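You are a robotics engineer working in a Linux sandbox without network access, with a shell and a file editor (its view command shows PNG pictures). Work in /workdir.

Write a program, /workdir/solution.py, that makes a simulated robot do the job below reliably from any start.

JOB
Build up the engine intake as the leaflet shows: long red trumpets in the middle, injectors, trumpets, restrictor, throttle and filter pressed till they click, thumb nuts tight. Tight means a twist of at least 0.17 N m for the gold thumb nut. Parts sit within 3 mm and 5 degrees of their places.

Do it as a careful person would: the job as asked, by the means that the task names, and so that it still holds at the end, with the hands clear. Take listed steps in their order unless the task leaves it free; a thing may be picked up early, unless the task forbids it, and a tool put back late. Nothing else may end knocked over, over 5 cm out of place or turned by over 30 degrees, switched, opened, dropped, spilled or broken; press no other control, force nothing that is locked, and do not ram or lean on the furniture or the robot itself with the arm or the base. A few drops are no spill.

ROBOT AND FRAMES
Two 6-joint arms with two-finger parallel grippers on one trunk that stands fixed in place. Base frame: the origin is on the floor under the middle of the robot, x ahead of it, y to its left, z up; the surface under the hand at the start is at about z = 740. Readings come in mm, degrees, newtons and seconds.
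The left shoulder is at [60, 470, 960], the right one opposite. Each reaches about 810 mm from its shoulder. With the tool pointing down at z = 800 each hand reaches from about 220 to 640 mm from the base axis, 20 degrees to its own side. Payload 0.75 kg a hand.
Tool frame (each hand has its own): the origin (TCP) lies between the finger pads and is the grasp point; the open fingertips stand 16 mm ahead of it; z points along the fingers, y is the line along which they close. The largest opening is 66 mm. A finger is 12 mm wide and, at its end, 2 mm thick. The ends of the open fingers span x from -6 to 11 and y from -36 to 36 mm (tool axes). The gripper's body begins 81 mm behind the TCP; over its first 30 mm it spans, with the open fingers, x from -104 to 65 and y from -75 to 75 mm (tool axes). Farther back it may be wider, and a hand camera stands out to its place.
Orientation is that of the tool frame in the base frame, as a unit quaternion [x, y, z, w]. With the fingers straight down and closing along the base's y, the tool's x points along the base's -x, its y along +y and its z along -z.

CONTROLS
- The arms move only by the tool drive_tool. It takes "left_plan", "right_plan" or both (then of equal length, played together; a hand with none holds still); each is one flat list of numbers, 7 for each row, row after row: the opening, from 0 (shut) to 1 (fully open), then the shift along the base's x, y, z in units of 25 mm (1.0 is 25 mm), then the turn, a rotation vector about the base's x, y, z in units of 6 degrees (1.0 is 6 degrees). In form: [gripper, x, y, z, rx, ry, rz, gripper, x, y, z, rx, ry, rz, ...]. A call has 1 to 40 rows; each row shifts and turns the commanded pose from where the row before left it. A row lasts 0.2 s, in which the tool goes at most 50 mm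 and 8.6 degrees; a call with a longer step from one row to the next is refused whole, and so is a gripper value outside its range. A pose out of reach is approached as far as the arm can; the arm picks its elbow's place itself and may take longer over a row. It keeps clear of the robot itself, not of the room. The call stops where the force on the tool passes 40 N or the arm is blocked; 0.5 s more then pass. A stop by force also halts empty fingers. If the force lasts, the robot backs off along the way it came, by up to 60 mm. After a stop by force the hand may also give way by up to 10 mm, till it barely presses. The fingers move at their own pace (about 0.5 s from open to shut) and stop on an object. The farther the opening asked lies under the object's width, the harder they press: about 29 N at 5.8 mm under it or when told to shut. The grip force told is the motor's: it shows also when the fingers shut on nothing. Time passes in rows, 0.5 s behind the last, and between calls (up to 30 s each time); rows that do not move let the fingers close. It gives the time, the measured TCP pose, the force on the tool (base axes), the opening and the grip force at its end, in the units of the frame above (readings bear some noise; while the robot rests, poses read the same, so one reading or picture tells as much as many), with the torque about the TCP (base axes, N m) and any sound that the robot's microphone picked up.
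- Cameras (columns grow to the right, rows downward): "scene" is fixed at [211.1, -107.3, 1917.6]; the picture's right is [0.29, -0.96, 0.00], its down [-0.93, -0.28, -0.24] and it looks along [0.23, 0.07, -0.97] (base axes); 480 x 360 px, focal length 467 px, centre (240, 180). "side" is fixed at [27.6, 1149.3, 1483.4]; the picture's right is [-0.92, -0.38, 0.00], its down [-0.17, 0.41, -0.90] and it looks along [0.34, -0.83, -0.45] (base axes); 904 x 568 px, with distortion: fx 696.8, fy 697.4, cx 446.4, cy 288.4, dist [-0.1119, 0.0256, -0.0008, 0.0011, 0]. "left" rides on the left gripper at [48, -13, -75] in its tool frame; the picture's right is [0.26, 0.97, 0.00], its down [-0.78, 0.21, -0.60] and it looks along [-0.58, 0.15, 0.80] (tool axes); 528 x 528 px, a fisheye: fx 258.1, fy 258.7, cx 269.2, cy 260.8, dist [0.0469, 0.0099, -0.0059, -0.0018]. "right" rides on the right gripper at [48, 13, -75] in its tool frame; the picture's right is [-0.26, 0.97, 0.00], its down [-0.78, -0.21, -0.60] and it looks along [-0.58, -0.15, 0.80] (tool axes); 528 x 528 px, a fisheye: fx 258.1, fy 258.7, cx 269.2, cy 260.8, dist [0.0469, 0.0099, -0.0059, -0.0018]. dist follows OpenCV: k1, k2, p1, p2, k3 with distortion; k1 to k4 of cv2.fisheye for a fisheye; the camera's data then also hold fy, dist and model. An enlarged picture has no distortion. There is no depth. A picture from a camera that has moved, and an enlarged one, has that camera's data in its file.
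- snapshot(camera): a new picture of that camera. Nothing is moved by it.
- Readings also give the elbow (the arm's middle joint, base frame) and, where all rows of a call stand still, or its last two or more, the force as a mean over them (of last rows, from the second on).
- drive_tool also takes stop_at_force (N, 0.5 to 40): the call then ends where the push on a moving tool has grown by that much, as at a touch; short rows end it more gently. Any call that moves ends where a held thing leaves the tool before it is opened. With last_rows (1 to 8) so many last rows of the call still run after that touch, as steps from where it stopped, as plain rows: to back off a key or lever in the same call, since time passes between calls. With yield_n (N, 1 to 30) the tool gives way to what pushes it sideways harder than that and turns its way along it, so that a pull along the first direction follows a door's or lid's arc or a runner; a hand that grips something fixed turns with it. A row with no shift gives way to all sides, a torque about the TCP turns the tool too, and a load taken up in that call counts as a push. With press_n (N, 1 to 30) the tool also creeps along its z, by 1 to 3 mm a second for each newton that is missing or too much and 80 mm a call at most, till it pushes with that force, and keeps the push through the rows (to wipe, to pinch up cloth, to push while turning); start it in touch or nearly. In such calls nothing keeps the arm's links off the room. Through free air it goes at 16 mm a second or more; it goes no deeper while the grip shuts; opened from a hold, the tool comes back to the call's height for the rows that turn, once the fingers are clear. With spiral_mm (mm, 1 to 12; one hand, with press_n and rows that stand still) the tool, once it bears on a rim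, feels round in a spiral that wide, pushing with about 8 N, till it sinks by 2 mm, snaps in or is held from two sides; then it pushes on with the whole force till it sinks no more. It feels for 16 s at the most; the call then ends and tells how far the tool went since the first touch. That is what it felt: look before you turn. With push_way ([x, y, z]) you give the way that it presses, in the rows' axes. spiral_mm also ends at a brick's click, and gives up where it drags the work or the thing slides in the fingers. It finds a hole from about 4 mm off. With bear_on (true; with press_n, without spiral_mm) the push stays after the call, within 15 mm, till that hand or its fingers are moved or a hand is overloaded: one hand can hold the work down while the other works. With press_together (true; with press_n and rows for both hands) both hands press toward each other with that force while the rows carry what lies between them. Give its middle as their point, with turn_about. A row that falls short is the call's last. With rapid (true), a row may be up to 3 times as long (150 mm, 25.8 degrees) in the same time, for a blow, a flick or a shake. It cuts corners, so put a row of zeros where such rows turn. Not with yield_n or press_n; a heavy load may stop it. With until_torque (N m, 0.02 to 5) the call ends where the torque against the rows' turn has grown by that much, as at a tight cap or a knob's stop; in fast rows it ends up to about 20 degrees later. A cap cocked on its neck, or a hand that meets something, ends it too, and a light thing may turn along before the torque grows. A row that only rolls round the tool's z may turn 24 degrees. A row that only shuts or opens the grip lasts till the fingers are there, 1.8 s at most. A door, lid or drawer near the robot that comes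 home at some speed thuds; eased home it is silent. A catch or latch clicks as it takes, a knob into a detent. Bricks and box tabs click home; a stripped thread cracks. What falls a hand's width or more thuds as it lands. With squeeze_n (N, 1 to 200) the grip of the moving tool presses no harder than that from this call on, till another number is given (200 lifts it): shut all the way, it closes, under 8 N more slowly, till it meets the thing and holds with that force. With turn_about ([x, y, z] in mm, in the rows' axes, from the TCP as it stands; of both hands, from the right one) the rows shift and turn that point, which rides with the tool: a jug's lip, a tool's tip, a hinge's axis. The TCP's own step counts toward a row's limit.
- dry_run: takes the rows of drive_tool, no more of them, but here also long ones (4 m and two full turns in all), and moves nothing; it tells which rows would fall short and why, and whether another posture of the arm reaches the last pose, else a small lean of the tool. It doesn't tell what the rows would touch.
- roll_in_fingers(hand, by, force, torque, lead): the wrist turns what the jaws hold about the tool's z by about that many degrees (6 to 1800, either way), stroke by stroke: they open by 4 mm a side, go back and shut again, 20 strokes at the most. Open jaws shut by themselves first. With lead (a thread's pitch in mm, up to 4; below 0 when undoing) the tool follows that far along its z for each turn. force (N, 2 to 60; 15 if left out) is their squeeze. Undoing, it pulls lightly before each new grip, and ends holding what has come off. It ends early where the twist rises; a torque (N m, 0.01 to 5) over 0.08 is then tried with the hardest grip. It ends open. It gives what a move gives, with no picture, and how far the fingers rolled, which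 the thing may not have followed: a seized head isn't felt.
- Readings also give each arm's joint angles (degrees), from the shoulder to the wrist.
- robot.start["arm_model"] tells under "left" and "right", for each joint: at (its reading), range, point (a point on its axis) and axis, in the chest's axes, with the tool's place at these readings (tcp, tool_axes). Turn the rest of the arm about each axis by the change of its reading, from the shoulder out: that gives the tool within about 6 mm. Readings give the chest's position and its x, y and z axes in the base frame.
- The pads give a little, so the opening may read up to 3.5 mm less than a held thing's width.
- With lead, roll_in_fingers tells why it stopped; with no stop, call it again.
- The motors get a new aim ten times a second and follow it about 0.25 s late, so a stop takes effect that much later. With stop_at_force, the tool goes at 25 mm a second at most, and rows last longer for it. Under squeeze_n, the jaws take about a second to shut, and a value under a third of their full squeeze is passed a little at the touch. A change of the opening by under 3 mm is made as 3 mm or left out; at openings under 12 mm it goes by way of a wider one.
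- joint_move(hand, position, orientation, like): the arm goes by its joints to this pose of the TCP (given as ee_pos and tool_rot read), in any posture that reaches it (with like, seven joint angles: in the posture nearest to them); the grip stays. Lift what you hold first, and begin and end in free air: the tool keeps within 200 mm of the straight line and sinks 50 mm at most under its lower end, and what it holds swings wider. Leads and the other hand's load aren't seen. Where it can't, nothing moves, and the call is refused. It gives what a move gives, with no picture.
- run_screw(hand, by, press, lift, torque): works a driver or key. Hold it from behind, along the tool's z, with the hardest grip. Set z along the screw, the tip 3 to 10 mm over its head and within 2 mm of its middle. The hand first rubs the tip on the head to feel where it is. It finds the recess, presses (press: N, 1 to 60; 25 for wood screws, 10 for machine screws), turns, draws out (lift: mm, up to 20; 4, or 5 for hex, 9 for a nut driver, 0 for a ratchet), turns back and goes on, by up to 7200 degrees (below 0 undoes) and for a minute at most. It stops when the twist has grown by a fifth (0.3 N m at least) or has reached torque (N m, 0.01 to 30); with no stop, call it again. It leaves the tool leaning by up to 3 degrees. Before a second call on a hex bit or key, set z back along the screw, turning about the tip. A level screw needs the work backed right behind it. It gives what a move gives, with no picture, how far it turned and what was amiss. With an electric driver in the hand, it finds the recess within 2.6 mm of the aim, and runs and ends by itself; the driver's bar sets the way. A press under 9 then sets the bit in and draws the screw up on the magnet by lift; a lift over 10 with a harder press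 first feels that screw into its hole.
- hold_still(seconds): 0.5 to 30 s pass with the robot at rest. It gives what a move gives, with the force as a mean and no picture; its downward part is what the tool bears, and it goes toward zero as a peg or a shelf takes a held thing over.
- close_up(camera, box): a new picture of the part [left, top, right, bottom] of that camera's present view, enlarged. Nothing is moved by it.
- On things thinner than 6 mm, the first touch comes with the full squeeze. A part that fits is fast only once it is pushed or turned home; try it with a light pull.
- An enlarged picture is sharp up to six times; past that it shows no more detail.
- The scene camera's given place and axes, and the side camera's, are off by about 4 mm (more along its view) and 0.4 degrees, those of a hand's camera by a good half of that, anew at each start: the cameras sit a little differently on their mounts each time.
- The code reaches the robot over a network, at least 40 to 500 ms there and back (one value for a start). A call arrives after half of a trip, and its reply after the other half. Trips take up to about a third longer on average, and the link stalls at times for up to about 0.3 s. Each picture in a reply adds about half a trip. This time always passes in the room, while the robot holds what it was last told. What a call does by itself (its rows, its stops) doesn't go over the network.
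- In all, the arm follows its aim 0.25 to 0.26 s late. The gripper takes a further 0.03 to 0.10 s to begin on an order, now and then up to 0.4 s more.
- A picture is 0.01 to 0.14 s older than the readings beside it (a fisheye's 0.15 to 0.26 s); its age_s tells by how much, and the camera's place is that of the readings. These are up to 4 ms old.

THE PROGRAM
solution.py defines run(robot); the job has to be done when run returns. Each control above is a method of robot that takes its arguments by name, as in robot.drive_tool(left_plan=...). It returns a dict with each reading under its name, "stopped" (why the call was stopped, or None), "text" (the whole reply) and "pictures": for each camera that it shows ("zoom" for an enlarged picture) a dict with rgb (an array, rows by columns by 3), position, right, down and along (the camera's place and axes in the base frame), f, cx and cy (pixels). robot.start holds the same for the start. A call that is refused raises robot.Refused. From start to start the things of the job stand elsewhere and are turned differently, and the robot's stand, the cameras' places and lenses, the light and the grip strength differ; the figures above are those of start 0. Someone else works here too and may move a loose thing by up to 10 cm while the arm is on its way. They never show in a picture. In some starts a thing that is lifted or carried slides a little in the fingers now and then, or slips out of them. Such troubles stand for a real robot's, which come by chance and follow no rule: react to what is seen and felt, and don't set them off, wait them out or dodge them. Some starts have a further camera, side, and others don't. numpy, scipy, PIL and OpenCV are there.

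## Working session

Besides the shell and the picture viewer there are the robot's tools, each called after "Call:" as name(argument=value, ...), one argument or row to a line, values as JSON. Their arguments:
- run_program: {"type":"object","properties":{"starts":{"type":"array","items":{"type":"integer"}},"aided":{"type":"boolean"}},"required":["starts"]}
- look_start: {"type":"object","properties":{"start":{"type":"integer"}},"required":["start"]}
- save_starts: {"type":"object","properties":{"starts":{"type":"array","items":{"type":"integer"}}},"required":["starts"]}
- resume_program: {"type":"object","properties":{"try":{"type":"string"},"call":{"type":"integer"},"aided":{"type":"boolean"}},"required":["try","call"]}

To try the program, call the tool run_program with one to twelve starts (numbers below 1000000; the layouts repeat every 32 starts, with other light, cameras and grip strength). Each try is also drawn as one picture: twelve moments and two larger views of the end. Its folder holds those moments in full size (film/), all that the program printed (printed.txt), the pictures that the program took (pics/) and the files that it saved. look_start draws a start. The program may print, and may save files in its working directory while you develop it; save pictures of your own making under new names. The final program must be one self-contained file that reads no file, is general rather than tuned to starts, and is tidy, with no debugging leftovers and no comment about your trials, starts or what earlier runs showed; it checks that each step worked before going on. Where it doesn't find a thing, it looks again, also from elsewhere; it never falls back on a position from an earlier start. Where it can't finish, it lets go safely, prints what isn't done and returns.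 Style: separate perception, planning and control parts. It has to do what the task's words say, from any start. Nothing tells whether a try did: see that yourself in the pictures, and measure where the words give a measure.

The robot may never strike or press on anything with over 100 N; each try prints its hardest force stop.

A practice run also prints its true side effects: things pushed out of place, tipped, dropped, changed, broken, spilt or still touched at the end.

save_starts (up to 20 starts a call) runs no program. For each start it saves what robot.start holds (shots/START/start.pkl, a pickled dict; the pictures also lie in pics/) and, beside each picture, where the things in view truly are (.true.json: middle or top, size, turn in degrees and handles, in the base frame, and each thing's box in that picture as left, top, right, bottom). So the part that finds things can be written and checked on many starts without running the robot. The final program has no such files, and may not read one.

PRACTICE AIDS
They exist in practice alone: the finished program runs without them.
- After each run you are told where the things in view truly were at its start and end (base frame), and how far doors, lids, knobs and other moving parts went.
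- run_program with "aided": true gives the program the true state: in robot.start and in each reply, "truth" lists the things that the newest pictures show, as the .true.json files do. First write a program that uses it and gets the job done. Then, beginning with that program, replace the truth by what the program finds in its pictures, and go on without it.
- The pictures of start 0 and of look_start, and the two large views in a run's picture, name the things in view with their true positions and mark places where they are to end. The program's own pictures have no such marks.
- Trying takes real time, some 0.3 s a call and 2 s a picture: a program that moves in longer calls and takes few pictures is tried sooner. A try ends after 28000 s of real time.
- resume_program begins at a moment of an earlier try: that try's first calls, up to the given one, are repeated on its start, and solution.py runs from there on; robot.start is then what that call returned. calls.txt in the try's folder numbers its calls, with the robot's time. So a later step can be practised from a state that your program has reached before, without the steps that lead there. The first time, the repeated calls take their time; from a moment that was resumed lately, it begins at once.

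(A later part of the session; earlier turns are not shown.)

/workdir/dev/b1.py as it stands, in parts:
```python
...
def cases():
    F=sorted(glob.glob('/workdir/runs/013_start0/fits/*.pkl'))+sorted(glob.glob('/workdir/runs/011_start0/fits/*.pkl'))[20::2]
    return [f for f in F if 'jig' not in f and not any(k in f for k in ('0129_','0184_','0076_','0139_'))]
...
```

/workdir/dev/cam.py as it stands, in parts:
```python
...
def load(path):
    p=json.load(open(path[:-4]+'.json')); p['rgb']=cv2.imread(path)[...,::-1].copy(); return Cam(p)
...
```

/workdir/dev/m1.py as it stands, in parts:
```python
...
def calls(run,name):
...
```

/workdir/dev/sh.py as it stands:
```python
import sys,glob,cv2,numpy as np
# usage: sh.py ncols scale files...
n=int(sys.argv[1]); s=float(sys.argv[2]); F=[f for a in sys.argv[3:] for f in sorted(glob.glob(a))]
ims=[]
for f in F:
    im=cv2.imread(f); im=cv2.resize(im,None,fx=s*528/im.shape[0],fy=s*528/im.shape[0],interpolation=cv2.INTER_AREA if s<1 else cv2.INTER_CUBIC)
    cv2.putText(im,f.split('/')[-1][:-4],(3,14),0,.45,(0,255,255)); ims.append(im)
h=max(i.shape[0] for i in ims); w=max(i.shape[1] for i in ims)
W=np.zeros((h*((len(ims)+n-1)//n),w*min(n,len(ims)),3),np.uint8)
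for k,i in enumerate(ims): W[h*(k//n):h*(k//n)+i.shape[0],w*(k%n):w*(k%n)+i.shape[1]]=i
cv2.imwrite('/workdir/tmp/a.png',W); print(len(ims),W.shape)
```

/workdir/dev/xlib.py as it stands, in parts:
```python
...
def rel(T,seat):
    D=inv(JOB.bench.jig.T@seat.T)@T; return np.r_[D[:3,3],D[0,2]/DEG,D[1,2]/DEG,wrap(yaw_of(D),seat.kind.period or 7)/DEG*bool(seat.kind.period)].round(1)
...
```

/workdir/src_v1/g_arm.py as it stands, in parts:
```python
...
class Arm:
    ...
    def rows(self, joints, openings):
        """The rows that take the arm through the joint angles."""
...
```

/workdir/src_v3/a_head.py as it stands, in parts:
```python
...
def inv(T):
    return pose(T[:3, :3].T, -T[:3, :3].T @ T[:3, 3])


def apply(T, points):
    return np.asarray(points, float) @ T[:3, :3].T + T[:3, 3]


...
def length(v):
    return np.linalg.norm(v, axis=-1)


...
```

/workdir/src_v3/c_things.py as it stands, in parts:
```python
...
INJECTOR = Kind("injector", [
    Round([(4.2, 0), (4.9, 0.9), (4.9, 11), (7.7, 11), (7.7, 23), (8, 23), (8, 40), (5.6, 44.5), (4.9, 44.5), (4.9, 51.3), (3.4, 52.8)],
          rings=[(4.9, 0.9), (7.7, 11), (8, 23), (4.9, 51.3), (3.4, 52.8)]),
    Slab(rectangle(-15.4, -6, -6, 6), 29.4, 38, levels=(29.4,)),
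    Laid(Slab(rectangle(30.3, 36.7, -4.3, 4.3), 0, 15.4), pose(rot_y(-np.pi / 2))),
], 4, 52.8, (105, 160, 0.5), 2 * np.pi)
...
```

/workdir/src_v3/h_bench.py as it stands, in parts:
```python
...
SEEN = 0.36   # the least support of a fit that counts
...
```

```bash
cd /workdir && python - <<'E'
import pickle,glob,collections
for f in sorted(glob.glob('runs/025_start*/calls.pkl')):
    L=pickle.load(open(f,'rb'))
    print(f,[(n,name[:5],r['heard']) for n,name,kw,r in L if r.get('heard') and (name!='drive_tool' or 'snap' not in str(r['heard']))], sum('snap' in str(r.get('heard')) for n,name,kw,r in L))
print([r for n,name,kw,r in L if name=='close_up'][-1].keys())
print([r for n,name,kw,r in L if name=='close_up'][-1]['text'][:600])
print([r for n,name,kw,r in L if name=='drive_tool'][-1]['text'][:900])
E
ls runs/025_start3/fits | awk -F_ '$1>=1598 && $1<=1710' | grep jpg; python dev/sh.py 4 0.6 'runs/025_start3/fits/16[0-9][0-9]_*throttle.jpg' 'runs/025_start3/fits/1704*.jpg'
```

```text
runs/025_start0/calls.pkl [] 11
runs/025_start1/calls.pkl [] 10
runs/025_start2/calls.pkl [] 6
runs/025_start3/calls.pkl [] 9
runs/025_start5/calls.pkl [] 11
runs/025_start6/calls.pkl [] 11
dict_keys(['stopped', 'text', '1.47 times; it has an f, cx and cy of its own', 'truth'])
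1.47 times; it has an f, cx and cy of its own
clock: 3038.0
left_ee_pos: [217.8, 687.0, 1089.5]
left_tool_rot: [-0.369, 0.924, 0.044, 0.09]
left_force: [0.3, -0.2, 0.0]
left_moment: [-0.01, 0.02, 0.02]
left_opening: 34.7
left_grip_force: 0.0
left_joint angles: [-55.1, -24.4, 0.0, 109.2, 1.5, 83.9, -11.6]
left_elbow: [19.9, 413.0, 1258.0]
right_ee_pos: [225.2, -673.4, 1093.6]
right_tool_rot: [0.357, 0.928, -0.015, 0.103]
right_force: [4.8, -4.7, 3.2]
right_moment: [-0.06, -0.05, -0.08]
right_opening: 61.1
right_grip_force: 0.0
right_joint angles: [-54.9, -25.2, 0.0, 109.0, 5.2, 85.5, -12.8]
right_elbow: [17.9, -409.8, 1257.1]
right joints allow a turn about the tool's z of: [180.0, -160.0]
chest position: [0.0, 0.0, 959.9]
chest axes: [[1.0, 0.0, 0.0], [0.0, 1.0, 0.0], [0.0, 0.0, 1.0]]
stops so far: 3, the hardest at 40 N
1600_218_throttle.jpg
1623_219_throttle.jpg
1629_220_throttle.jpg
1631_221_throttle.jpg
1632_222_jig.jpg
1633_223_restrictor.jpg
1643_224_throttle.jpg
1648_225_throttle.jpg
1677_226_throttle.jpg
1704_227_throttle.jpg
8 (634, 1268, 3)
```

View /workdir/tmp/a.png

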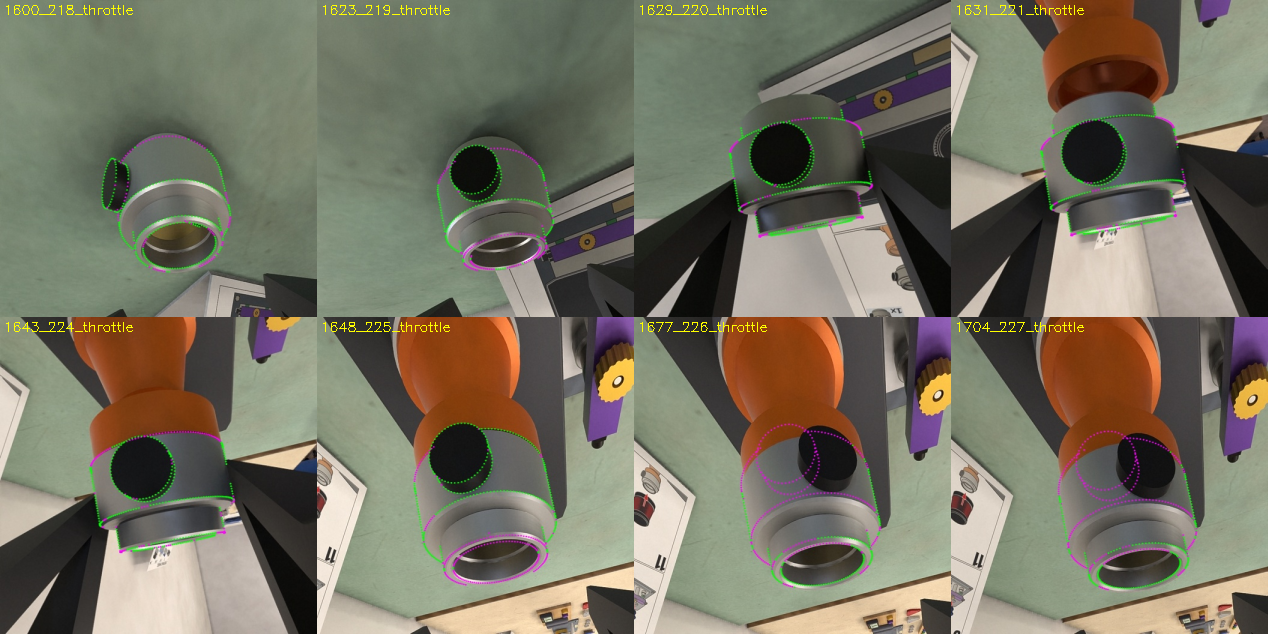

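```bash
cd /workdir && python dev/sh.py 5 0.5 'runs/025_start5/fits/*air_filter.jpg' 'runs/025_start1/fits/*air_filter.jpg' && grep -h 'fit air' runs/025_start5/log.txt runs/025_start1/log.txt | cut -c1-110; grep -v ' fit ' runs/025_start1/log.txt | awk '$1>=1645 && $1<=1660' | cut -c1-150; for s in 0 6; do grep -v ' fit ' runs/025_start$s/log.txt | awk '/CHECKPOINT throttle/{f=1} f' | cut -c1-130 | grep -E 'load|SEEN|PUSH|push'; done
```

```text
17 (1056, 1320, 3)
1683 2894.3   fit air_filter sup 0.70 n 255 [-1.16 -0.58  2.75 -0.15 -0.06  0.  ] 0.5s
1688 2901.5   fit air_filter sup 0.34 n 286 [ 0.88 -2.33 -0.87 -1.29  0.16 -0.  ] 0.7s
1689 2901.5   fit air_filter sup 0.46 n 163 [  9.52  -1.05 -11.27  -1.22  -4.04  -0.  ] 0.3s
1691 2908.3   fit air_filter sup 0.29 n 354 [-1.35 -2.27  0.82 -1.33 -0.89 -0.  ] 0.7s
1692 2908.3   fit air_filter sup 0.64 n 235 [-8.    1.   12.26  0.77  2.98  0.  ] 0.5s
1704 2925.9   fit air_filter sup 0.60 n 315 [-0.02 -0.16  0.31  0.25  0.04 -0.  ] 0.6s
1709 2933.5   fit air_filter sup 0.69 n 291 [-0.12 -0.42  1.13  0.38 -0.62  0.  ] 0.5s
1725 2956.9   fit air_filter sup 0.71 n 286 [-0.22  0.06 -1.04  0.39 -0.59 -0.  ] 0.5s
1611 2569.7   fit air_filter sup 0.78 n 256 [-0.95  0.14  2.52 -0.11 -0.51 -0.  ] 0.5s
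1620 2580.8   fit air_filter sup 0.33 n 313 [ 2.19  1.8  -1.64  0.67  1.21  0.  ] 0.6s
1621 2580.8   fit air_filter sup 0.51 n 155 [  6.44  -0.57 -11.53  -1.35  -3.34  -0.  ] 0.4s
1623 2587.1   fit air_filter sup 0.36 n 339 [-3.24 -1.04  2.56 -1.02 -1.66 -0.  ] 0.6s
1637 2603.7   fit air_filter sup 0.37 n 332 [-0.18  0.    0.21 -0.03 -0.31 -0.  ] 0.6s
1641 2608.7   fit air_filter sup 0.37 n 332 [-0.03  0.01 -0.    0.02  0.03  0.  ] 0.6s
1649 2618.0   fit air_filter sup 0.37 n 332 [ 0.03 -0.   -0.04 -0.02 -0.36  0.  ] 0.6s
1654 2624.7   fit air_filter sup 0.12 n 314 [-0.24 -0.02  1.81  0.06  0.   -0.  ] 0.6s
1655 2624.7   fit air_filter sup 0.15 n 295 [ 2.81  1.98  0.45  0.87 -0.14 -0.  ] 0.7s
1645 2613.1 hover off [-1.2 -0.2 15.7 -0.3 -0.5  0. ] F [14. 16.  3.] open 47.2
1646 2614.9 AIM True off [-1.2 -1.6  5.2  0.5  0.5  0. ] F [-4. -5. -0.] open 47.2
1647 2616.2 low True off [ 0.6  0.   4.4 -0.3  0.1  0. ] F [4. 5. 9.] open 47.2
1648 2618.0 push 5 off [ 0.3 -0.4  4.1 -0.4  0.2  0. ] F [-3. -4.  6.] open 47.2
1649 2618.0 load [ 2.2 -1.3  8.8] tilt 0.7 open 47.2
1650 2620.4 push 8 off [-0.1 -1.4  3.6 -0.7  0.3  0. ] F [-3. -2. 11.] open 47.2
1654 2624.7 SEEN air filter 0.12 [-0.9 -0.1  4.3  0.  -0.1 -0. ]
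1655 2624.7 SEEN air filter 0.15 [ 2.1  1.9  3.  -0.1 -0.9 -0. ]
1655 2624.7 MISHAP the air filter isn't in its place
2184 4200.3 load [ 2.   0.4 12.3] tilt 3.6 open 41.9
2187 4207.8 load [-0.7  1.7 -1.2] tilt 2.3 open 46.8
2189 4207.8 SEEN throttle 0.65 [-1.7  1.5  1.1 -0.2 -0.1 -3.2]
2200 4230.5 push 5 off [-2.2  1.3  3.9  0.1  0.2  0. ] F [-10.  -9.   3.] open 47.1
2201 4230.5 load [-0.7  1.7 -1.3] tilt 0.1 open 47.1
2202 4233.6 push 8 off [-2.2  0.8  3.5  0.3  0.2  0. ] F [ 5.  4. 15.] open 47.1
2206 4239.2 SEEN air filter 0.72 [-2.5  1.1  3.7 -0.5 -0.2  0. ]
2213 4252.0 PUSH 8 r pinch [ -1.8   2.7 276.7] h 41 l 40 F [ 8.  7. 15.] Mz -0.01 open 13.6
2214 4254.1 PUSH 14 r pinch [ -2.2   2.  275.3] h 41 l 40 F [-7. -5. 11.] Mz -0.04 open 13.6
2218 4259.7 SEEN air filter 0.72 [-2.3  1.1  2.4 -0.4 -0.2  0. ]
1881 2975.7 load [ 3.2 -0.6 16. ] tilt 4.1 open 40.6
1884 2982.2 load [0.8 0.8 0.2] tilt 3.8 open 46.8
1886 2982.2 SEEN throttle 0.59 [-0.1 -0.4  1.1 -0.  -0.1 -0.6]
1896 2998.4 push 4 off [ 0.1 -0.2  4.4  0.8  0.5  0. ] F [2. 3. 6.] open 47.4
1898 3001.5 push 5 off [ 0.6 -0.   3.4 -0.1  0.8  0. ] F [ 6.  6. 12.] open 47.4
1899 3001.5 load [ 0.9  1.  -0.3] tilt 1.0 open 47.4
1900 3004.0 push 8 off [-0.4 -1.1  3.6  0.   1.3  0. ] F [-3. -2. 10.] open 47.4
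1904 3008.6 SEEN air filter 0.69 [-0.6 -1.4  3.6 -0.5 -0.3  0. ]
1915 3023.6 PUSH 8 r pinch [ -0.5  -1.5 276.6] h 43 l 50 F [-8. -8.  9.] Mz -0.02 open 13.9
1916 3025.4 PUSH 14 r pinch [ -0.2  -1.8 275.4] h 43 l 50 F [ 8.  9. 23.] Mz 0.04 open 13.9
1920 3030.2 SEEN air filter 0.69 [-0.8 -1.3  2.7 -0.4 -0.4 -0. ]
```

View /workdir/tmp/a.png

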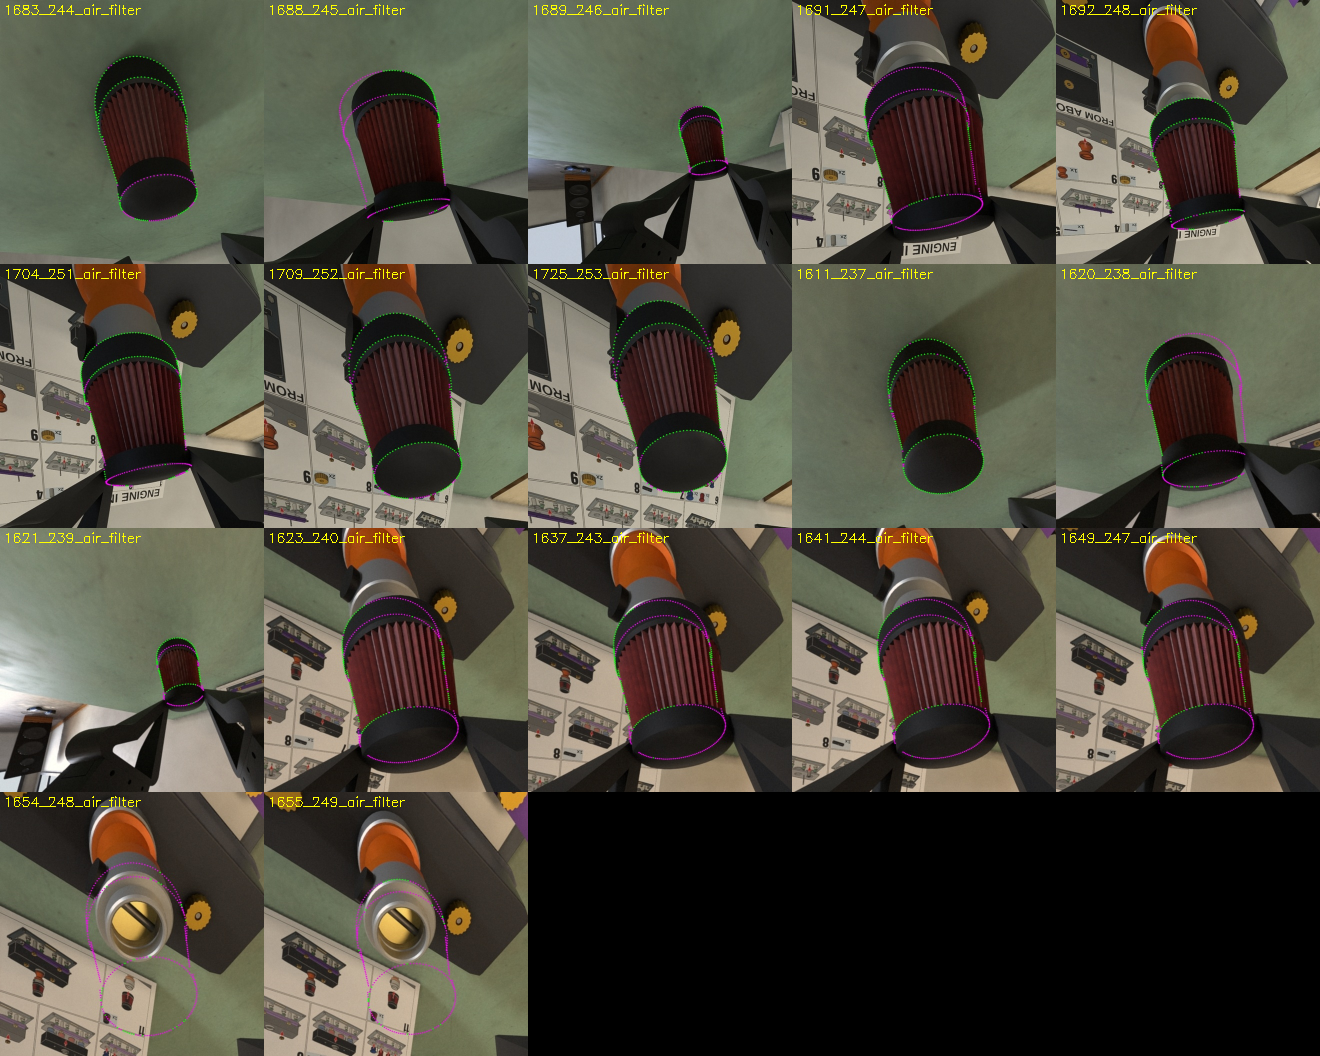

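```bash
cd /workdir && python - <<'E'
import pickle
for s,a,b in ((5,1684,1700),(1,1616,1630)):
    L=pickle.load(open(f'runs/025_start{s}/calls.pkl','rb'))
    print([(n,r['clock'],r['right_opening'],r['right_grip_force']) for n,name,kw,r in L if a<=n<=b and 'right_opening' in r])
E
strokes(){ grep -v ' fit ' runs/025_start$1/log.txt | awk -v a=$2 -v b=$3 '$1>=a && $1<=b' | grep -E 'stroke|SEEN' | sed -E 's/^ *([0-9]+) +[0-9.]+ SEEN thumb nut [0-9.]+ \[ *[-0-9.]+ +[-0-9.]+ +([-0-9.]+).*z\[([0-9.]+).*yaw ([-0-9.]+).*/\1 r\2 Z\3 y\4 @/; s/^ *[0-9]+ +[0-9.]+ stroke//' | sed -z 's/@\n//g; s/ z/ /g; s/ o/ /g; s/False/-/g'; }; strokes 0 1560 1880; echo; strokes 0 400 482; echo; strokes 0 670 770
```

```text
[(1684, 2896.7, 61.4, 0.0), (1685, 2898.1, 61.4, 0.0), (1686, 2899.6, 40.6, 29.4), (1687, 2901.5, 40.6, 29.8), (1690, 2908.3, 46.8, 33.7), (1695, 2913.2, 47.1, 32.3), (1696, 2914.5, 47.1, 33.2), (1697, 2915.8, 47.1, 32.9), (1698, 2917.0, 47.1, 33.8), (1699, 2918.5, 47.1, 33.6), (1700, 2920.7, 47.1, 32.6)]
[(1616, 2576.5, 61.1, 0.1), (1617, 2577.6, 61.1, 0.1), (1618, 2579.1, 41.9, 31.0), (1619, 2580.8, 41.9, 30.9), (1622, 2587.1, 46.9, 32.9), (1626, 2590.5, 47.2, 32.9), (1627, 2591.7, 47.2, 33.1), (1628, 2592.8, 47.2, 32.7), (1629, 2594.0, 47.2, 32.9), (1630, 2595.2, 47.2, 32.9)]
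 - [0.10 0.9 0.7 20.5] [-0.10 0.5 0.3 20.5] [0.19 0.5 0.4 20.5]
1566 r1.7 Z859.0 y-147.0  - [0.14 0.9 0.0 20.5] [0.11 0.7 -0.1 20.5] [0.11 1.1 -0.2 20.5]
1575 r1.6 Z859.0 y122.0  - [0.10 1.0 0.6 20.8] [0.11 0.7 0.1 20.5] [0.10 0.5 0.0 20.5]
1584 r1.4 Z858.0 y33.0  - [-0.09 1.0 1.4 20.8] [0.05 0.5 0.7 20.5] [0.16 0.2 0.7 20.5]
1593 r1.1 Z858.0 y-58.0  - [0.04 0.9 0.6 20.8] [0.04 0.8 0.1 20.5] [-0.05 0.8 0.3 20.5]
1604 r0.8 Z858.0 y-147.0  True [-0.03 1.0 0.4 21.1] [-0.16 1.4 -0.1 20.5 STOP]
1612 r0.8 Z858.0 y-159.0  - [0.28 2.0 -0.6 22.0] [0.26 1.4 -1.1 20.5] [0.25 1.6 -1.4 21.7]
1624 r0.6 Z858.0 y-164.0  - [0.20 2.1 -0.7 22.0] [0.24 0.9 -1.3 20.5] [0.08 2.0 -1.3 21.7]
1635 r0.6 Z858.0 y-165.0  - [0.01 1.2 -0.3 21.7] [0.31 0.8 -1.0 20.5] [0.23 0.4 -1.2 21.7]
1645 r0.7 Z858.0 y-166.0  - [-0.16 1.4 -0.1 21.7] [0.16 1.2 -1.4 20.5] [0.28 1.2 -1.2 21.7]
1655 r0.8 Z858.0 y-167.0  True [0.30 0.7 0.8 21.7] [-0.27 0.4 -0.1 20.5] [0.01 1.9 -0.4 20.8 STOP]
1664 r1. Z858.0 y-167.0  - [0.27 1.7 -0.8 21.7] [0.00 1.8 -1.5 20.5] [0.26 1.3 -1.5 21.7]
1674 r0.8 Z858.0 y-168.0  - [0.08 1.3 0.2 21.7] [0.10 1.1 -0.4 20.5] [0.06 0.4 -0.9 22.0]
1683 r0.7 Z858.0 y-169.0  - [-0.09 2.5 0.2 21.7] [0.03 2.0 -0.7 20.5] [-0.04 2.3 -1.5 21.7]
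1694 r0.9 Z858.0 y-169.0  - [0.11 0.8 1.0 21.7] [-0.11 0.4 0.0 20.5] [-0.15 0.2 -0.5 22.0]
1703 r0.9 Z858.0 y-170.0  - [0.02 0.6 -0.1 21.7] [0.04 1.4 -0.9 20.5] [0.13 0.2 -1.5 22.0]
1714 r0.6 Z858.0 y-171.0  - [0.20 0.6 0.5 21.4] [0.05 0.6 -0.2 20.5] [0.07 0.4 -0.6 22.0]
1724 r0.6 Z858.0 y-172.0  True [-0.05 0.9 -1.1 20.8 STOP]
1731 r0.8 Z858.0 y-172.0  - [0.37 1.2 0.1 21.4] [-0.27 0.7 -0.9 20.8] [0.29 0.3 -1.4 22.0]
1741 r0.6 Z858.0 y-173.0  - [0.05 2.4 -0.8 21.4] [-0.04 1.5 -1.3 20.8] [-0.07 1.8 -1.3 21.7]
1751 r0.9 Z858.0 y-174.0  - [0.13 0.8 -0.4 21.4] [-0.16 1.5 -1.1 20.8] [-0.20 1.2 -1.5 21.7]
1760 r1. Z858.0 y-174.0  - [0.13 1.0 0.7 21.1] [-0.11 0.7 -0.1 21.1] [-0.02 0.5 -0.6 21.7]
1769 r0.8 Z858.0 y-175.0  True [0.29 1.3 0.3 21.1] [-0.01 1.2 -0.5 21.1] [0.42 1.4 -1.2 21.7]
1778 r0.9 Z858.0 y-176.0  - [0.05 0.7 -0.8 21.1] [-0.04 0.3 -1.3 21.1] [0.09 0.6 -1.4 21.7]
1787 r0.7 Z858.0 y-176.0  True [-0.03 1.1 -0.2 20.8 STOP]
1796 r1.1 Z858.0 y-177.0  True [-0.16 1.9 -0.3 20.5 STOP]
1806 r0.8 Z858.0 y-177.0  - [0.12 1.1 -0.5 21.1] [0.02 0.6 -0.9 21.1] [0.32 0.7 -1.2 21.7]
1818 r0.8 Z858.0 y-177.0  - [0.25 1.5 0.8 21.1] [0.03 2.1 -0.0 21.4] [0.33 1.7 -0.6 21.7]
1828 r0.9 Z858.0 y-178.0  - [0.25 1.0 0.4 20.8] [-0.03 0.5 -0.5 21.4] [0.30 0.1 -1.3 21.7]
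1837 r0.9 Z858.0 y-179.0  - [0.24 0.9 0.4 20.8] [0.03 0.6 -0.2 21.4] [0.06 0.2 -0.8 21.7]
1846 r0.7 Z858.0 y-179.0  - [0.32 0.9 1.4 20.8] [0.06 0.6 0.6 21.4] [0.26 0.7 -0.3 21.7]
1861 r0.9 Z858.0 y180.0  - [0.19 0.8 0.2 20.8] [0.05 0.3 -0.7 21.4] [0.31 0.2 -1.5 21.4]
1871 r0.8 Z858.0 y179.0  True [0.43 1.2 -0.0 20.8]

 - [-0.05 1.0 0.8 21.7] [-0.10 1.2 0.8 21.7] [-0.05 1.6 0.9 21.7] [-0.06 1.4 0.9 21.7] [0.00 1.5 0.7 21.7]
404 r3.1 Z820.0 y-160.0  - [-0.01 0.5 0.2 21.7] [-0.01 0.5 -0.0 21.7] [-0.04 0.4 0.4 21.7] [-0.07 0.2 -0.1 21.7] [-0.07 0.2 0.0 21.7]
418 r2.5 Z819.0 y47.0  - [-0.05 0.8 0.4 20.5] [-0.06 1.1 0.2 20.5] [-0.02 1.1 0.3 20.5] [-0.02 1.2 0.3 20.5] [-0.06 1.5 0.1 20.5]
430 r2.2 Z819.0 y-104.0  - [-0.03 0.8 -0.5 21.7] [-0.05 0.6 -0.5 21.7] [-0.08 0.8 -0.5 21.7] [-0.11 0.9 -0.5 21.7] [-0.05 1.0 -0.8 21.7]
442 r1.8 Z818.0 y106.0  - [-0.02 0.7 0.8 21.4] [-0.06 0.8 0.5 21.4] [-0.02 0.6 0.8 21.4] [-0.06 0.4 0.5 21.1] [-0.05 0.5 0.3 21.1]
453 r1.5 Z818.0 y-50.0  True [0.04 0.8 0.7 20.1] [-0.12 0.7 0.8 20.5 STOP]
462 r1.8 Z818.0 y-86.0  True [-0.05 1.7 0.1 20.5 STOP]
472 r1.4 Z818.0 y-87.0  True [0.00 2.3 0.8 20.5 STOP]

 - [-0.03 1.5 -0.1 20.5] [0.03 0.9 -0.0 20.5] [0.03 0.2 -0.4 20.5] [0.20 0.5 -0.5 20.5]
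674 r1.7 Z819.0 y-128.0  - [0.10 1.1 -1.1 21.4] [-0.02 1.5 -1.2 20.5] [-0.08 0.9 -1.4 20.5] [0.12 0.8 -1.3 20.5]
686 r1.3 Z818.0 y98.0  - [0.07 1.4 0.5 21.4] [-0.06 1.3 0.5 21.4] [-0.05 1.5 0.3 21.4] [0.13 1.5 -0.1 21.4]
702 r0.9 Z818.0 y-29.0  - [0.06 1.0 0.8 22.0] [-0.11 1.1 0.7 21.7] [0.01 0.5 -0.2 20.5] [0.24 1.0 -0.6 21.7]
712 r0.7 Z818.0 y-108.0  True [-0.03 1.5 -0.9 21.7] [-0.06 1.4 -1.6 20.5 STOP]
721 r0.9 Z818.0 y-109.0  True [0.13 2.4 -0.5 21.7] [0.20 2.7 -0.8 20.5] [0.05 7.6 -1.3 20.1]
733 r0.8 Z818.0 y-110.0  - [0.24 0.9 -0.3 21.7] [0.28 0.7 -0.3 20.5] [0.05 0.4 -1.2 21.4] [0.13 0.4 -1.8 21.7]
743 r0.6 Z818.0 y-111.0  True [0.14 2.1 -0.1 21.7] [0.16 2.3 -0.4 20.5] [0.04 7.2 -0.8 20.1]
752 r0.7 Z818.0 y-112.0  True [-0.07 2.8 -0.4 20.8 STOP]
759 r1. Z818.0 y-112.0  True [0.33 5.3 -0.5 21.4] [0.24 9.8 -0.6 19.8]
```

```bash
cd /workdir && cat > dev/lg.sh <<'E'
#!/bin/bash
# lg.sh run start a b [pattern]
grep -v ' fit ' /workdir/runs/$1_start$2/log.txt | awk -v a=$3 -v b=$4 '$1>=a && $1<=b' | grep -E "${5:-.}" | sed -E 's/^ *([0-9]+) +[0-9.]+ /\1 /; s/ +/ /g; s/\[ /[/g; s/\.0([],  ])/\1/g; s/ \(the readings are from after the stop\)//; s/the force on the tool passed its limit at/FORCE/' | cut -c1-150
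E
chmod +x dev/lg.sh; dev/lg.sh 025 2 494 606 'AIM|load|hover|PLAN|SEEN' | head -34; echo; dev/lg.sh 025 6 153 320 'AIM|load|hover|PLAN|UNS'; grep 'fit jig' runs/025_start2/log.txt | awk '$1>=494 && $1<=600' | cut -c14-90
```

```text
494 PLAN 1.1 left lean 15 pick -74 place -64 [359. 186.] [461. 86. 818.]
508 load [2.1 -0.9 1.2] tilt 0.2 open 21.8 T [372, 184] z[785, 798] yaw -68 tilt 0
510 load [2.1 -1. 1.2] tilt 0.1 open 21.8 T [479, 83] z[845, 858] yaw -57 tilt 0
514 hover off [0.9 -0.7 17.9 -0.5 0.3 0. ] F [2. -2. -5.] open 21.8
516 AIM False off [0.9 -0.9 13. -0.4 0.3 0. ] F [3. -2. 10.] open 21.8
520 load [2.1 -1. 1.2] tilt 0.9 open 21.8 T [479, 82] z[848, 862] yaw -57 tilt 1
523 hover off [0.7 -0.4 17.9 -0.4 0.7 0. ] F [4. -3. -5.] open 21.8
525 AIM False off [0. 0. 12.8 0.1 0.6 0. ] F [5. -5. 9.] open 21.8
529 load [2. -1. 1.2] tilt 0.3 open 21.8 T [478, 82] z[847, 861] yaw -58 tilt 0
536 hover off [1.8 -0.3 16.5 -0.3 0.5 0. ] F [-10. 9. 1.] open 21.8
538 AIM False off [2.5 -0.4 12.8 0.1 0.8 0. ] F [-8. 8. 7.] open 21.8
542 load [1.8 -1. 1. ] tilt 2.6 open 21.8 T [478, 82] z[846, 860] yaw -57 tilt 3
547 hover off [-0.5 -0.2 16.6 -0. 0.7 0. ] F [-0. 0. 3.] open 21.8
549 AIM False off [-0.7 -0.2 13. 0.2 0.6 0. ] F [-2. 2. 9.] open 21.8
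553 load [1.8 -1. 1. ] tilt 0.8 open 21.8 T [477, 82] z[846, 860] yaw -57 tilt 1
556 hover off [0.8 -2. 16.6 -0.1 0.4 0. ] F [0. 0. 1.] open 21.8
558 AIM False off [-0.3 -1.4 12.9 0. 0.1 0. ] F [-2. 2. 7.] open 21.8
562 load [1.7 -1. 1. ] tilt 0.8 open 21.8 T [478, 83] z[846, 860] yaw -56 tilt 1
570 hover off [1.1 -0.1 18.8 -0.2 0.7 0. ] F [4. -4. -6.] open 21.8
572 AIM False off [0.1 0.1 13.1 -0. 0.3 0. ] F [3. -1. 8.] open 21.8
576 load [1.7 -1. 1. ] tilt 0.2 open 21.8 T [477, 81] z[846, 859] yaw -56 tilt 0
582 hover off [-0.2 -2. 18.7 -0.5 0.5 0. ] F [7. -7. -5.] open 21.8
584 AIM False off [-0.9 -0.9 12.9 0.1 0.2 0. ] F [2. -1. 8.] open 21.8
588 load [1.6 -1. 1. ] tilt 0.4 open 21.8 T [377, 181] z[760, 774] yaw -66 tilt 0
591 hover l pinch [-176.6 167.5 20.8] h -73 l 22 F [5. -3. -7.] Mz 0.11 open 21.8
592 AIM True
606 PLAN 1.1 left lean 15 pick -74 place -64 [360. 182.] [461. 86. 818.]

153 PLAN 2 left lean 35 pick 10 place -71 [663. 245.] [487. -60. 754.]
162 load [0.6 1.5 -1.2] tilt 0.9 open 16.7 T [654, 249] z[786, 832] yaw -129 tilt 1
164 load [1. 1.4 -2.2] tilt 0.9 open 16.7 T [474, -59] z[847, 893] yaw 149 tilt 1
173 UNSETTLED [-48. 49. 53. -17. 46. 33.]
173 hover off [-1.4 -1.7 82. 0.2 0.9 -0. ] F [15. -16. -2.] open 16.7
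175 AIM False off [-1.4 -0.7 77.1 0.4 0.6 -0. ] F [-4. 4. 7.] open 16.7
179 load [1. 1.4 -2. ] tilt 0.5 open 16.7 T [478, -55] z[847, 893] yaw 150 tilt 1
188 UNSETTLED [-48. 50. 52. -17. 47. 33.]
188 hover off [-1.9 -0.5 80.4 0.4 0.1 -0. ] F [-0. 2. 0.] open 16.7
190 AIM False off [-2.6 -0.3 77.2 0.7 -0.1 -0. ] F [4. -4. 8.] open 16.7
194 load [1.1 1.4 -1.9] tilt 0.7 open 16.7 T [477, -56] z[848, 895] yaw 149 tilt 1
197 hover off [1.9 -0.7 81.7 -0.4 0.6 -0. ] F [-4. 4. 2.] open 16.7
198 AIM True off [1. 0.9 72. 0.3 0.1 -0. ] F [-4. 5. 3.] open 16.7
204 load [1.1 1.4 -1.8] tilt 1.1 open 16.7 T [477, -56] z[754, 800] yaw 149 tilt 0
208 PLAN 0.3 left lean 20 pick -27 place -62 [587. 205.] [487. 80. 754.]
216 load [0.4 1.4 -0.2] tilt 0.3 open 16.7 T [577, 210] z[787, 833] yaw -125 tilt 0
218 load [0.4 1.5 -0.3] tilt 0.3 open 16.7 T [471, 83] z[842, 889] yaw -162 tilt 1
227 UNSETTLED [-40. 34. 76. -10. 51. 29.]
227 hover off [-0.5 -1.7 81.4 0.3 1.1 -0. ] F [12. -10. -4.] open 16.7
229 AIM False off [-1.4 -1.6 76.5 0.8 0.7 -0. ] F [-4. 4. 5.] open 16.7
233 load [0.3 1.4 -0.2] tilt 0.9 open 16.4 T [475, 85] z[846, 892] yaw -162 tilt 1
242 UNSETTLED [-40. 34. 76. -10. 51. 28.]
242 hover off [-1.1 -0. 82.4 0. 0.3 -0. ] F [10. -8. -3.] open 16.4
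244 AIM False off [-1.6 0.5 76.3 0.5 0.1 -0. ] F [5. -4. 11.] open 16.4
248 load [0.2 1.4 -0.1] tilt 0.4 open 16.4 T [475, 84] z[846, 892] yaw -163 tilt 1
257 UNSETTLED [-40. 34. 77. -10. 50. 29.]
257 hover off [2. -0.1 80.7 -0.5 0.5 -0. ] F [-2. 2. 3.] open 16.4
258 AIM True off [1.3 0.8 72.4 0. 0.1 -0. ] F [-2. 2. 3.] open 16.4
264 load [0.5 1.3 -0.4] tilt 0.3 open 16.1 T [477, 84] z[754, 800] yaw -169 tilt 0
269 PLAN 1.8 left lean 25 pick -96 place -90 [315. 37.] [487. 10. 800.]
276 load [0.9 1. 0.4] tilt 0.8 open 22 T [306, 43] z[782, 800] yaw -97 tilt 0
278 load [0.9 1. 0.5] tilt 0.3 open 22 T [481, 16] z[847, 866] yaw -89 tilt 1
283 hover off [1.3 -0.5 36.2 -0.7 0.7 -0. ] F [16. -16. -6.] open 22.0
285 AIM False off [0.4 0.1 28.5 -0.3 0.4 -0.2] F [9. -6. 5.] open 22.0
289 load [0.9 1. 0.6] tilt 0.5 open 22 T [475, 13] z[847, 867] yaw -90 tilt 1
295 hover off [0.9 -0.7 35.4 -0.5 0.8 -0.4] F [9. -8. -8.] open 22.0
297 AIM False off [0.8 0.3 27.9 -0. 0.5 -0.3] F [-1. -1. 2.] open 22.0
301 load [0.8 1. 0.6] tilt 0.3 open 22 T [477, 16] z[847, 866] yaw -90 tilt 1
310 UNSETTLED [-42. 47. 59. -22. 56. 59.]
310 hover off [3. -1.4 37.3 -0.8 0.6 0.2] F [4. -4. -8.] open 22.0
311 AIM True off [1.1 0.2 25.5 0.1 -0.1 -0. ] F [-9. 8. -1.] open 22.0
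315 load [0.9 1.1 0.7] tilt 0.2 open 22 T [476, 15] z[800, 818] yaw -90 tilt 0
320 PLAN 1.8 left lean 35 pick -83 place -61 [496. 189.] [487. -60. 818.]
 fit jig sup 0.73 n 603 [0.04 0.42 0.04 0.09 0.   0.06] 1.1s
 fit jig sup 0.74 n 616 [ 0.02  0.18 -0.11  0.06  0.    0.04] 1.1s
 fit jig sup 0.76 n 622 [ 0.11  0.06 -0.4   0.04 -0.01  0.05] 1.1s
 fit jig sup 0.76 n 619 [ 0.07  0.31  0.05  0.1  -0.01  0.04] 1.1s
 fit jig sup 0.73 n 637 [-0.12  0.12 -0.05  0.1   0.02  0.01] 1.2s
 fit jig sup 0.73 n 636 [0.04 0.08 0.02 0.05 0.   0.02] 1.1s
 fit jig sup 0.72 n 647 [ 0.01 -0.16 -0.06  0.06  0.    0.03] 1.1s
```

```bash
cd /workdir && cat dev/vis.py | head -8; cat > dev/a1.py <<'E'
# estimated load position (rel. jig) against truth, at hovers
from vis import *
import re,glob,os
run=sys.argv[1]
for d in sorted(glob.glob(f'/workdir/runs/{run}_start*')):
    F={int(os.path.basename(f)[:4]):f for f in sorted(glob.glob(d+'/fits/*.pkl')) if not f.endswith('jig.pkl')}
    J=pickle.load(open(sorted(glob.glob(d+'/fits/*jig.pkl'))[0],'rb'))['guess']
    L=open(d+'/log.txt').read().split('\n'); rows=[]; arm=''
    for l in L:
        w=l.split()
        if len(w)>4 and w[2]=='PLAN': arm=w[4][0]+w[6]
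        m=re.search(r'(load|SEEN).*T \[([-\d.]+), ([-\d.]+)\] z\[([\d.]+), ([\d.]+)\]',l)
        if m and int(w[0]) in F:
            P=pickle.load(open(F[int(w[0])],'rb')); K=next(k for k in globals().values() if isinstance(k,Kind) and k.name.replace(' ','_')==P['name'])
            est=apply(inv(J)@P['fit'],(0,0,K.height/2)); t=np.array([float(m[2]),float(m[3]),(float(m[4])+float(m[5]))/2-740])
            if abs(est[0]+40)<50 and abs(est[1])<120: rows.append((int(w[0]),m[1],K.name,arm,est,t))
    o=np.median([t-e for n,k,_,_,e,t in rows if k=='SEEN'],0); print(os.path.basename(d),o.round(1))
    keys=sorted({(r[2],r[3]) for r in rows if r[1]=='load'})
    print('  '+'; '.join('%s %s %s'%(k[0][:4],k[1],np.mean([e+o-t for n,kk,a,b,e,t in rows if kk=='load' and (a,b)==k],0).round(1)) for k in keys).replace('  ',' ').replace('[ ','['))
E
cd dev && python a1.py 025
```

```text
import sys,glob,pickle,time
sys.path.insert(0,'/workdir/dev')
from an import sheet,plot,perr,Cam,load,tri
import kin
for f in sorted(glob.glob('/workdir/src/*.py')): exec(compile(open(f).read(),f,'exec'))
np.set_printoptions(precision=2,suppress=True,linewidth=200)
def draw(view,fitter,fit,im=None,s=2,col=(255,0,255)):
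    if im is None: im=cv2.resize(view.rgb,None,fx=s,fy=s,interpolation=cv2.INTER_CUBIC)
025_start0 [555.6 -35.2  -1.1]
  fuel r20 [0.5 0.1 -0.8]; inje l45 [3.4 -0.1 -0.3]; inje r45 [3.8 -0.1 -0.6]; long r25 [0.6 0.5 0. ]; long r35 [0.5 0.2 0. ]; pill l40 [0.4 -0.1 -0.4]; pill l45 [0.6 0.8 -0.4]; plen l50 [0.4 -0.9 -1.2]; shor r20 [0.7 0.2 0.2]; shor r45 [0.9 0.1 -0.4]; thum l25 [0.3 0.9 -0.4]; thum l30 [0.3 0.5 -0.4]; thum r25 [-0.3 -0.8 -0.3]; thum r35 [-0.2 0.2 -0. ]
025_start1 [505.   14.9  -1.1]
  fuel l25 [-0.1 0.4 -1. ]; inje l45 [2.9 0.4 -0.7]; inje r45 [2.8 0.7 -0.3]; long l35 [0.6 0.5 -0.5]; long r25 [-0.3 0.5 -0.2]; pill l15 [0.6 0.7 -0.7]; pill l25 [-0.1 1. -0.3]; plen l35 [0.1 -0.2 -1.4]; shor r20 [-0.2 0.6 0.4]; shor r45 [0.4 0.2 -0.7]; thum l20 [-0.2 0.8 -0.5]; thum l25 [-0.3 1.1 -0. ]; thum l40 [-0.5 1. -0.3]
025_start2 [555.2  15.   -1.4]
  fuel l30 [0.1 -0.4 -0.5]; inje l45 [3.3 0.5 -0.7]; inje r45 [4.1 0.5 -0.7]; long l45 [0.7 0.2 0.1]; long r30 [0.3 0.1 -0.2]; pill l20 [0.8 0.9 -0.4]; pill l40 [0.3 0.9 -0.6]; shor l20 [1.1 0.6 -0.3]; thum l15 [-0.1 1. -0.1]; thum r30 [-0.6 -0.5 -0.6]
025_start3 [505.3  14.9  -1.4]
  fuel l15 [0.6 -0.1 -0.4]; inje l45 [3.3 -0.1 -0.7]; inje r45 [3.3 0.2 -0.7]; long r25 [0.6 0.1 -0.3]; long r40 [-0.  0.3 -0.1]; pill l30 [1.2 -0.2 -0.9]; pill l35 [0.9 0.7 -0.6]; plen l35 [0.4 -0. -1.2]; shor l20 [1.  0.1 -0.2]; shor r25 [0.6 0.1 0.1]; thum l15 [0.2 1. -0.3]; thum l20 [0.4 0.7 -0.3]; thum l25 [-0.2 0.5 -0.6]; thum l40 [0.2 0.6 -0.5]
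025_start5 [555.6  15.   -1. ]
  fuel l25 [-0.2 -0. -0.5]; inje l45 [3.3 0.3 -0.3]; inje r45 [3.2 0.3 -0.3]; long r35 [0.3 0.4 -0. ]; long r45 [0.1 -0.1 -0.1]; pill l20 [0.9 0.3 -0.9]; pill l35 [1.1 0.6 -0.3]; plen l40 [0.5 0.4 -0.6]; shor l20 [0.8 -0.2 -0.6]; shor r25 [0.8 0.3 -0.1]; thum l15 [0.5 1. -0.1]; thum l25 [0.3 0.9 -0.4]; thum l45 [0.2 0.9 -0.2]; thum r30 [-0.4 -0.4 -0.1]
025_start6 [555.5  15.4  -0.9]
  fuel l25 [0.3 0.8 -0.9]; inje l45 [3.2 0.9 -0.4]; inje r45 [3.  2.1 -0.6]; long r35 [0.2 1. -0.4]; long r45 [0.2 1. 0.1]; pill l20 [1.  1.2 -0.5]; pill l35 [0.2 1.4 -0.1]; plen l40 [0.4 0.7 -0.9]; shor l40 [0.9 0.7 -0. ]; shor r20 [0.6 1. -0.8]; thum l10 [0.1 1.2 -0.3]; thum l25 [0.2 1.3 -0.2]; thum l35 [-0.3 1.5 -0.1]; thum l45 [0.1 1.2 -0.2]
```

```bash
cd /workdir/dev && cat > a2.py <<'E'
# regress fit error on viewing ray, per kind
from vis import *
import re,glob,os,collections
run=sys.argv[1]; D=collections.defaultdict(list)
for d in sorted(glob.glob(f'/workdir/runs/{run}_start*')):
    F={int(os.path.basename(f)[:4]):f for f in sorted(glob.glob(d+'/fits/*.pkl')) if not f.endswith('jig.pkl')}
    J=pickle.load(open(sorted(glob.glob(d+'/fits/*jig.pkl'))[0],'rb'))['guess']
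    txt=open(d+'/log.txt').read(); m=re.findall(r'SEEN fuel rail.*T \[([-\d.]+), ([-\d.]+)\]',txt)[0]
    o=np.array([505. if float(m[0])<450 else 555.,15. if float(m[1])>0 else -35.,0])
    for l in txt.split('\n'):
        w=l.split(); m=re.search(r'(load|SEEN).*T \[([-\d.]+), ([-\d.]+)\] z\[([\d.]+), ([\d.]+)\]',l)
        if m and int(w[0]) in F:
            P=pickle.load(open(F[int(w[0])],'rb')); K=next(k for k in globals().values() if isinstance(k,Kind) and k.name.replace(' ','_')==P['name'])
            est=apply(inv(J)@P['fit'],(-3.7 if K is INJECTOR else 0,0,K.height/2)); t=np.array([float(m[2]),float(m[3]),(float(m[4])+float(m[5]))/2-740])-o
            ray=apply(inv(J),P['T'][:3,3])-est
            if abs(est[0]+40)<50 and abs(est[1])<120: D[K.name,m[1]].append((est-t,ray))
for k,v in sorted(D.items()):
    e=np.array([a for a,b in v]); r=np.array([b for a,b in v]); u=r/length(r)[:,None]
    A=np.concatenate([np.c_[u[:,j],np.tile(np.eye(3)[j],(len(u),1))] for j in range(3)]); y=e.T.ravel()
    x=np.linalg.solve(A.T@A+0.05*np.eye(4),A.T@y)
    print(k,len(v),'dist %.0f'%length(r).mean(),'along ray %.2f'%x[0],'const',x[1:],'mean',e.mean(0),'res',(y-A@x).reshape(3,-1).std(1))
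E
python a2.py 025
```

```text
('fuel rail', 'SEEN') 6 dist 130 along ray 0.49 const [-0.12  0.05  0.01] mean [-0.16  0.24  0.41] res [0.41 0.33 0.2 ]
('fuel rail', 'load') 15 dist 99 along ray -0.06 const [-0.14  0.18  0.51] mean [-0.13  0.14  0.48] res [0.42 0.54 0.48]
('injector', 'SEEN') 24 dist 117 along ray 1.20 const [-0.18  0.23  1.03] mean [-1.08  0.21  1.81] res [0.22 0.34 0.33]
('injector', 'load') 52 dist 97 along ray 0.14 const [-0.62  0.41  0.59] mean [-0.75  0.4   0.64] res [0.47 0.47 0.29]
('long trumpet', 'SEEN') 28 dist 138 along ray -0.15 const [-0.13  0.37  1.75] mean [-0.06  0.41  1.64] res [0.4  0.3  0.37]
('long trumpet', 'load') 29 dist 106 along ray 0.09 const [0.01 0.39 0.99] mean [-0.05  0.36  1.04] res [0.43 0.39 0.35]
('pillar', 'SEEN') 12 dist 137 along ray 0.38 const [0.55 0.11 0.36] mean [0.45 0.32 0.67] res [0.39 0.43 0.16]
('pillar', 'load') 33 dist 106 along ray -0.33 const [0.13 0.96 0.86] mean [0.24 0.74 0.66] res [0.43 0.42 0.3 ]
('plenum cover', 'SEEN') 13 dist 160 along ray -1.88 const [-0.28  0.37  1.36] mean [ 0.55  0.42 -0.18] res [0.4  0.33 0.29]
('plenum cover', 'load') 14 dist 114 along ray -1.10 const [-0.68  0.54  0.76] mean [-0.07 -0.06  0.08] res [0.46 0.5  0.32]
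('short trumpet', 'SEEN') 22 dist 139 along ray -0.16 const [0.14 0.34 1.62] mean [0.22 0.35 1.49] res [0.28 0.22 0.41]
('short trumpet', 'load') 25 dist 103 along ray -0.04 const [0.3  0.31 0.92] mean [0.32 0.32 0.9 ] res [0.38 0.33 0.47]
('thumb nut', 'SEEN') 563 dist 103 along ray 0.78 const [-0.15  0.07  0.67] mean [-0.45 -0.31  1.13] res [0.43 0.48 0.42]
('thumb nut', 'load') 63 dist 100 along ray 0.93 const [0.12 0.4  0.33] mean [-0.38  0.76  0.89] res [0.38 0.34 0.32]
```

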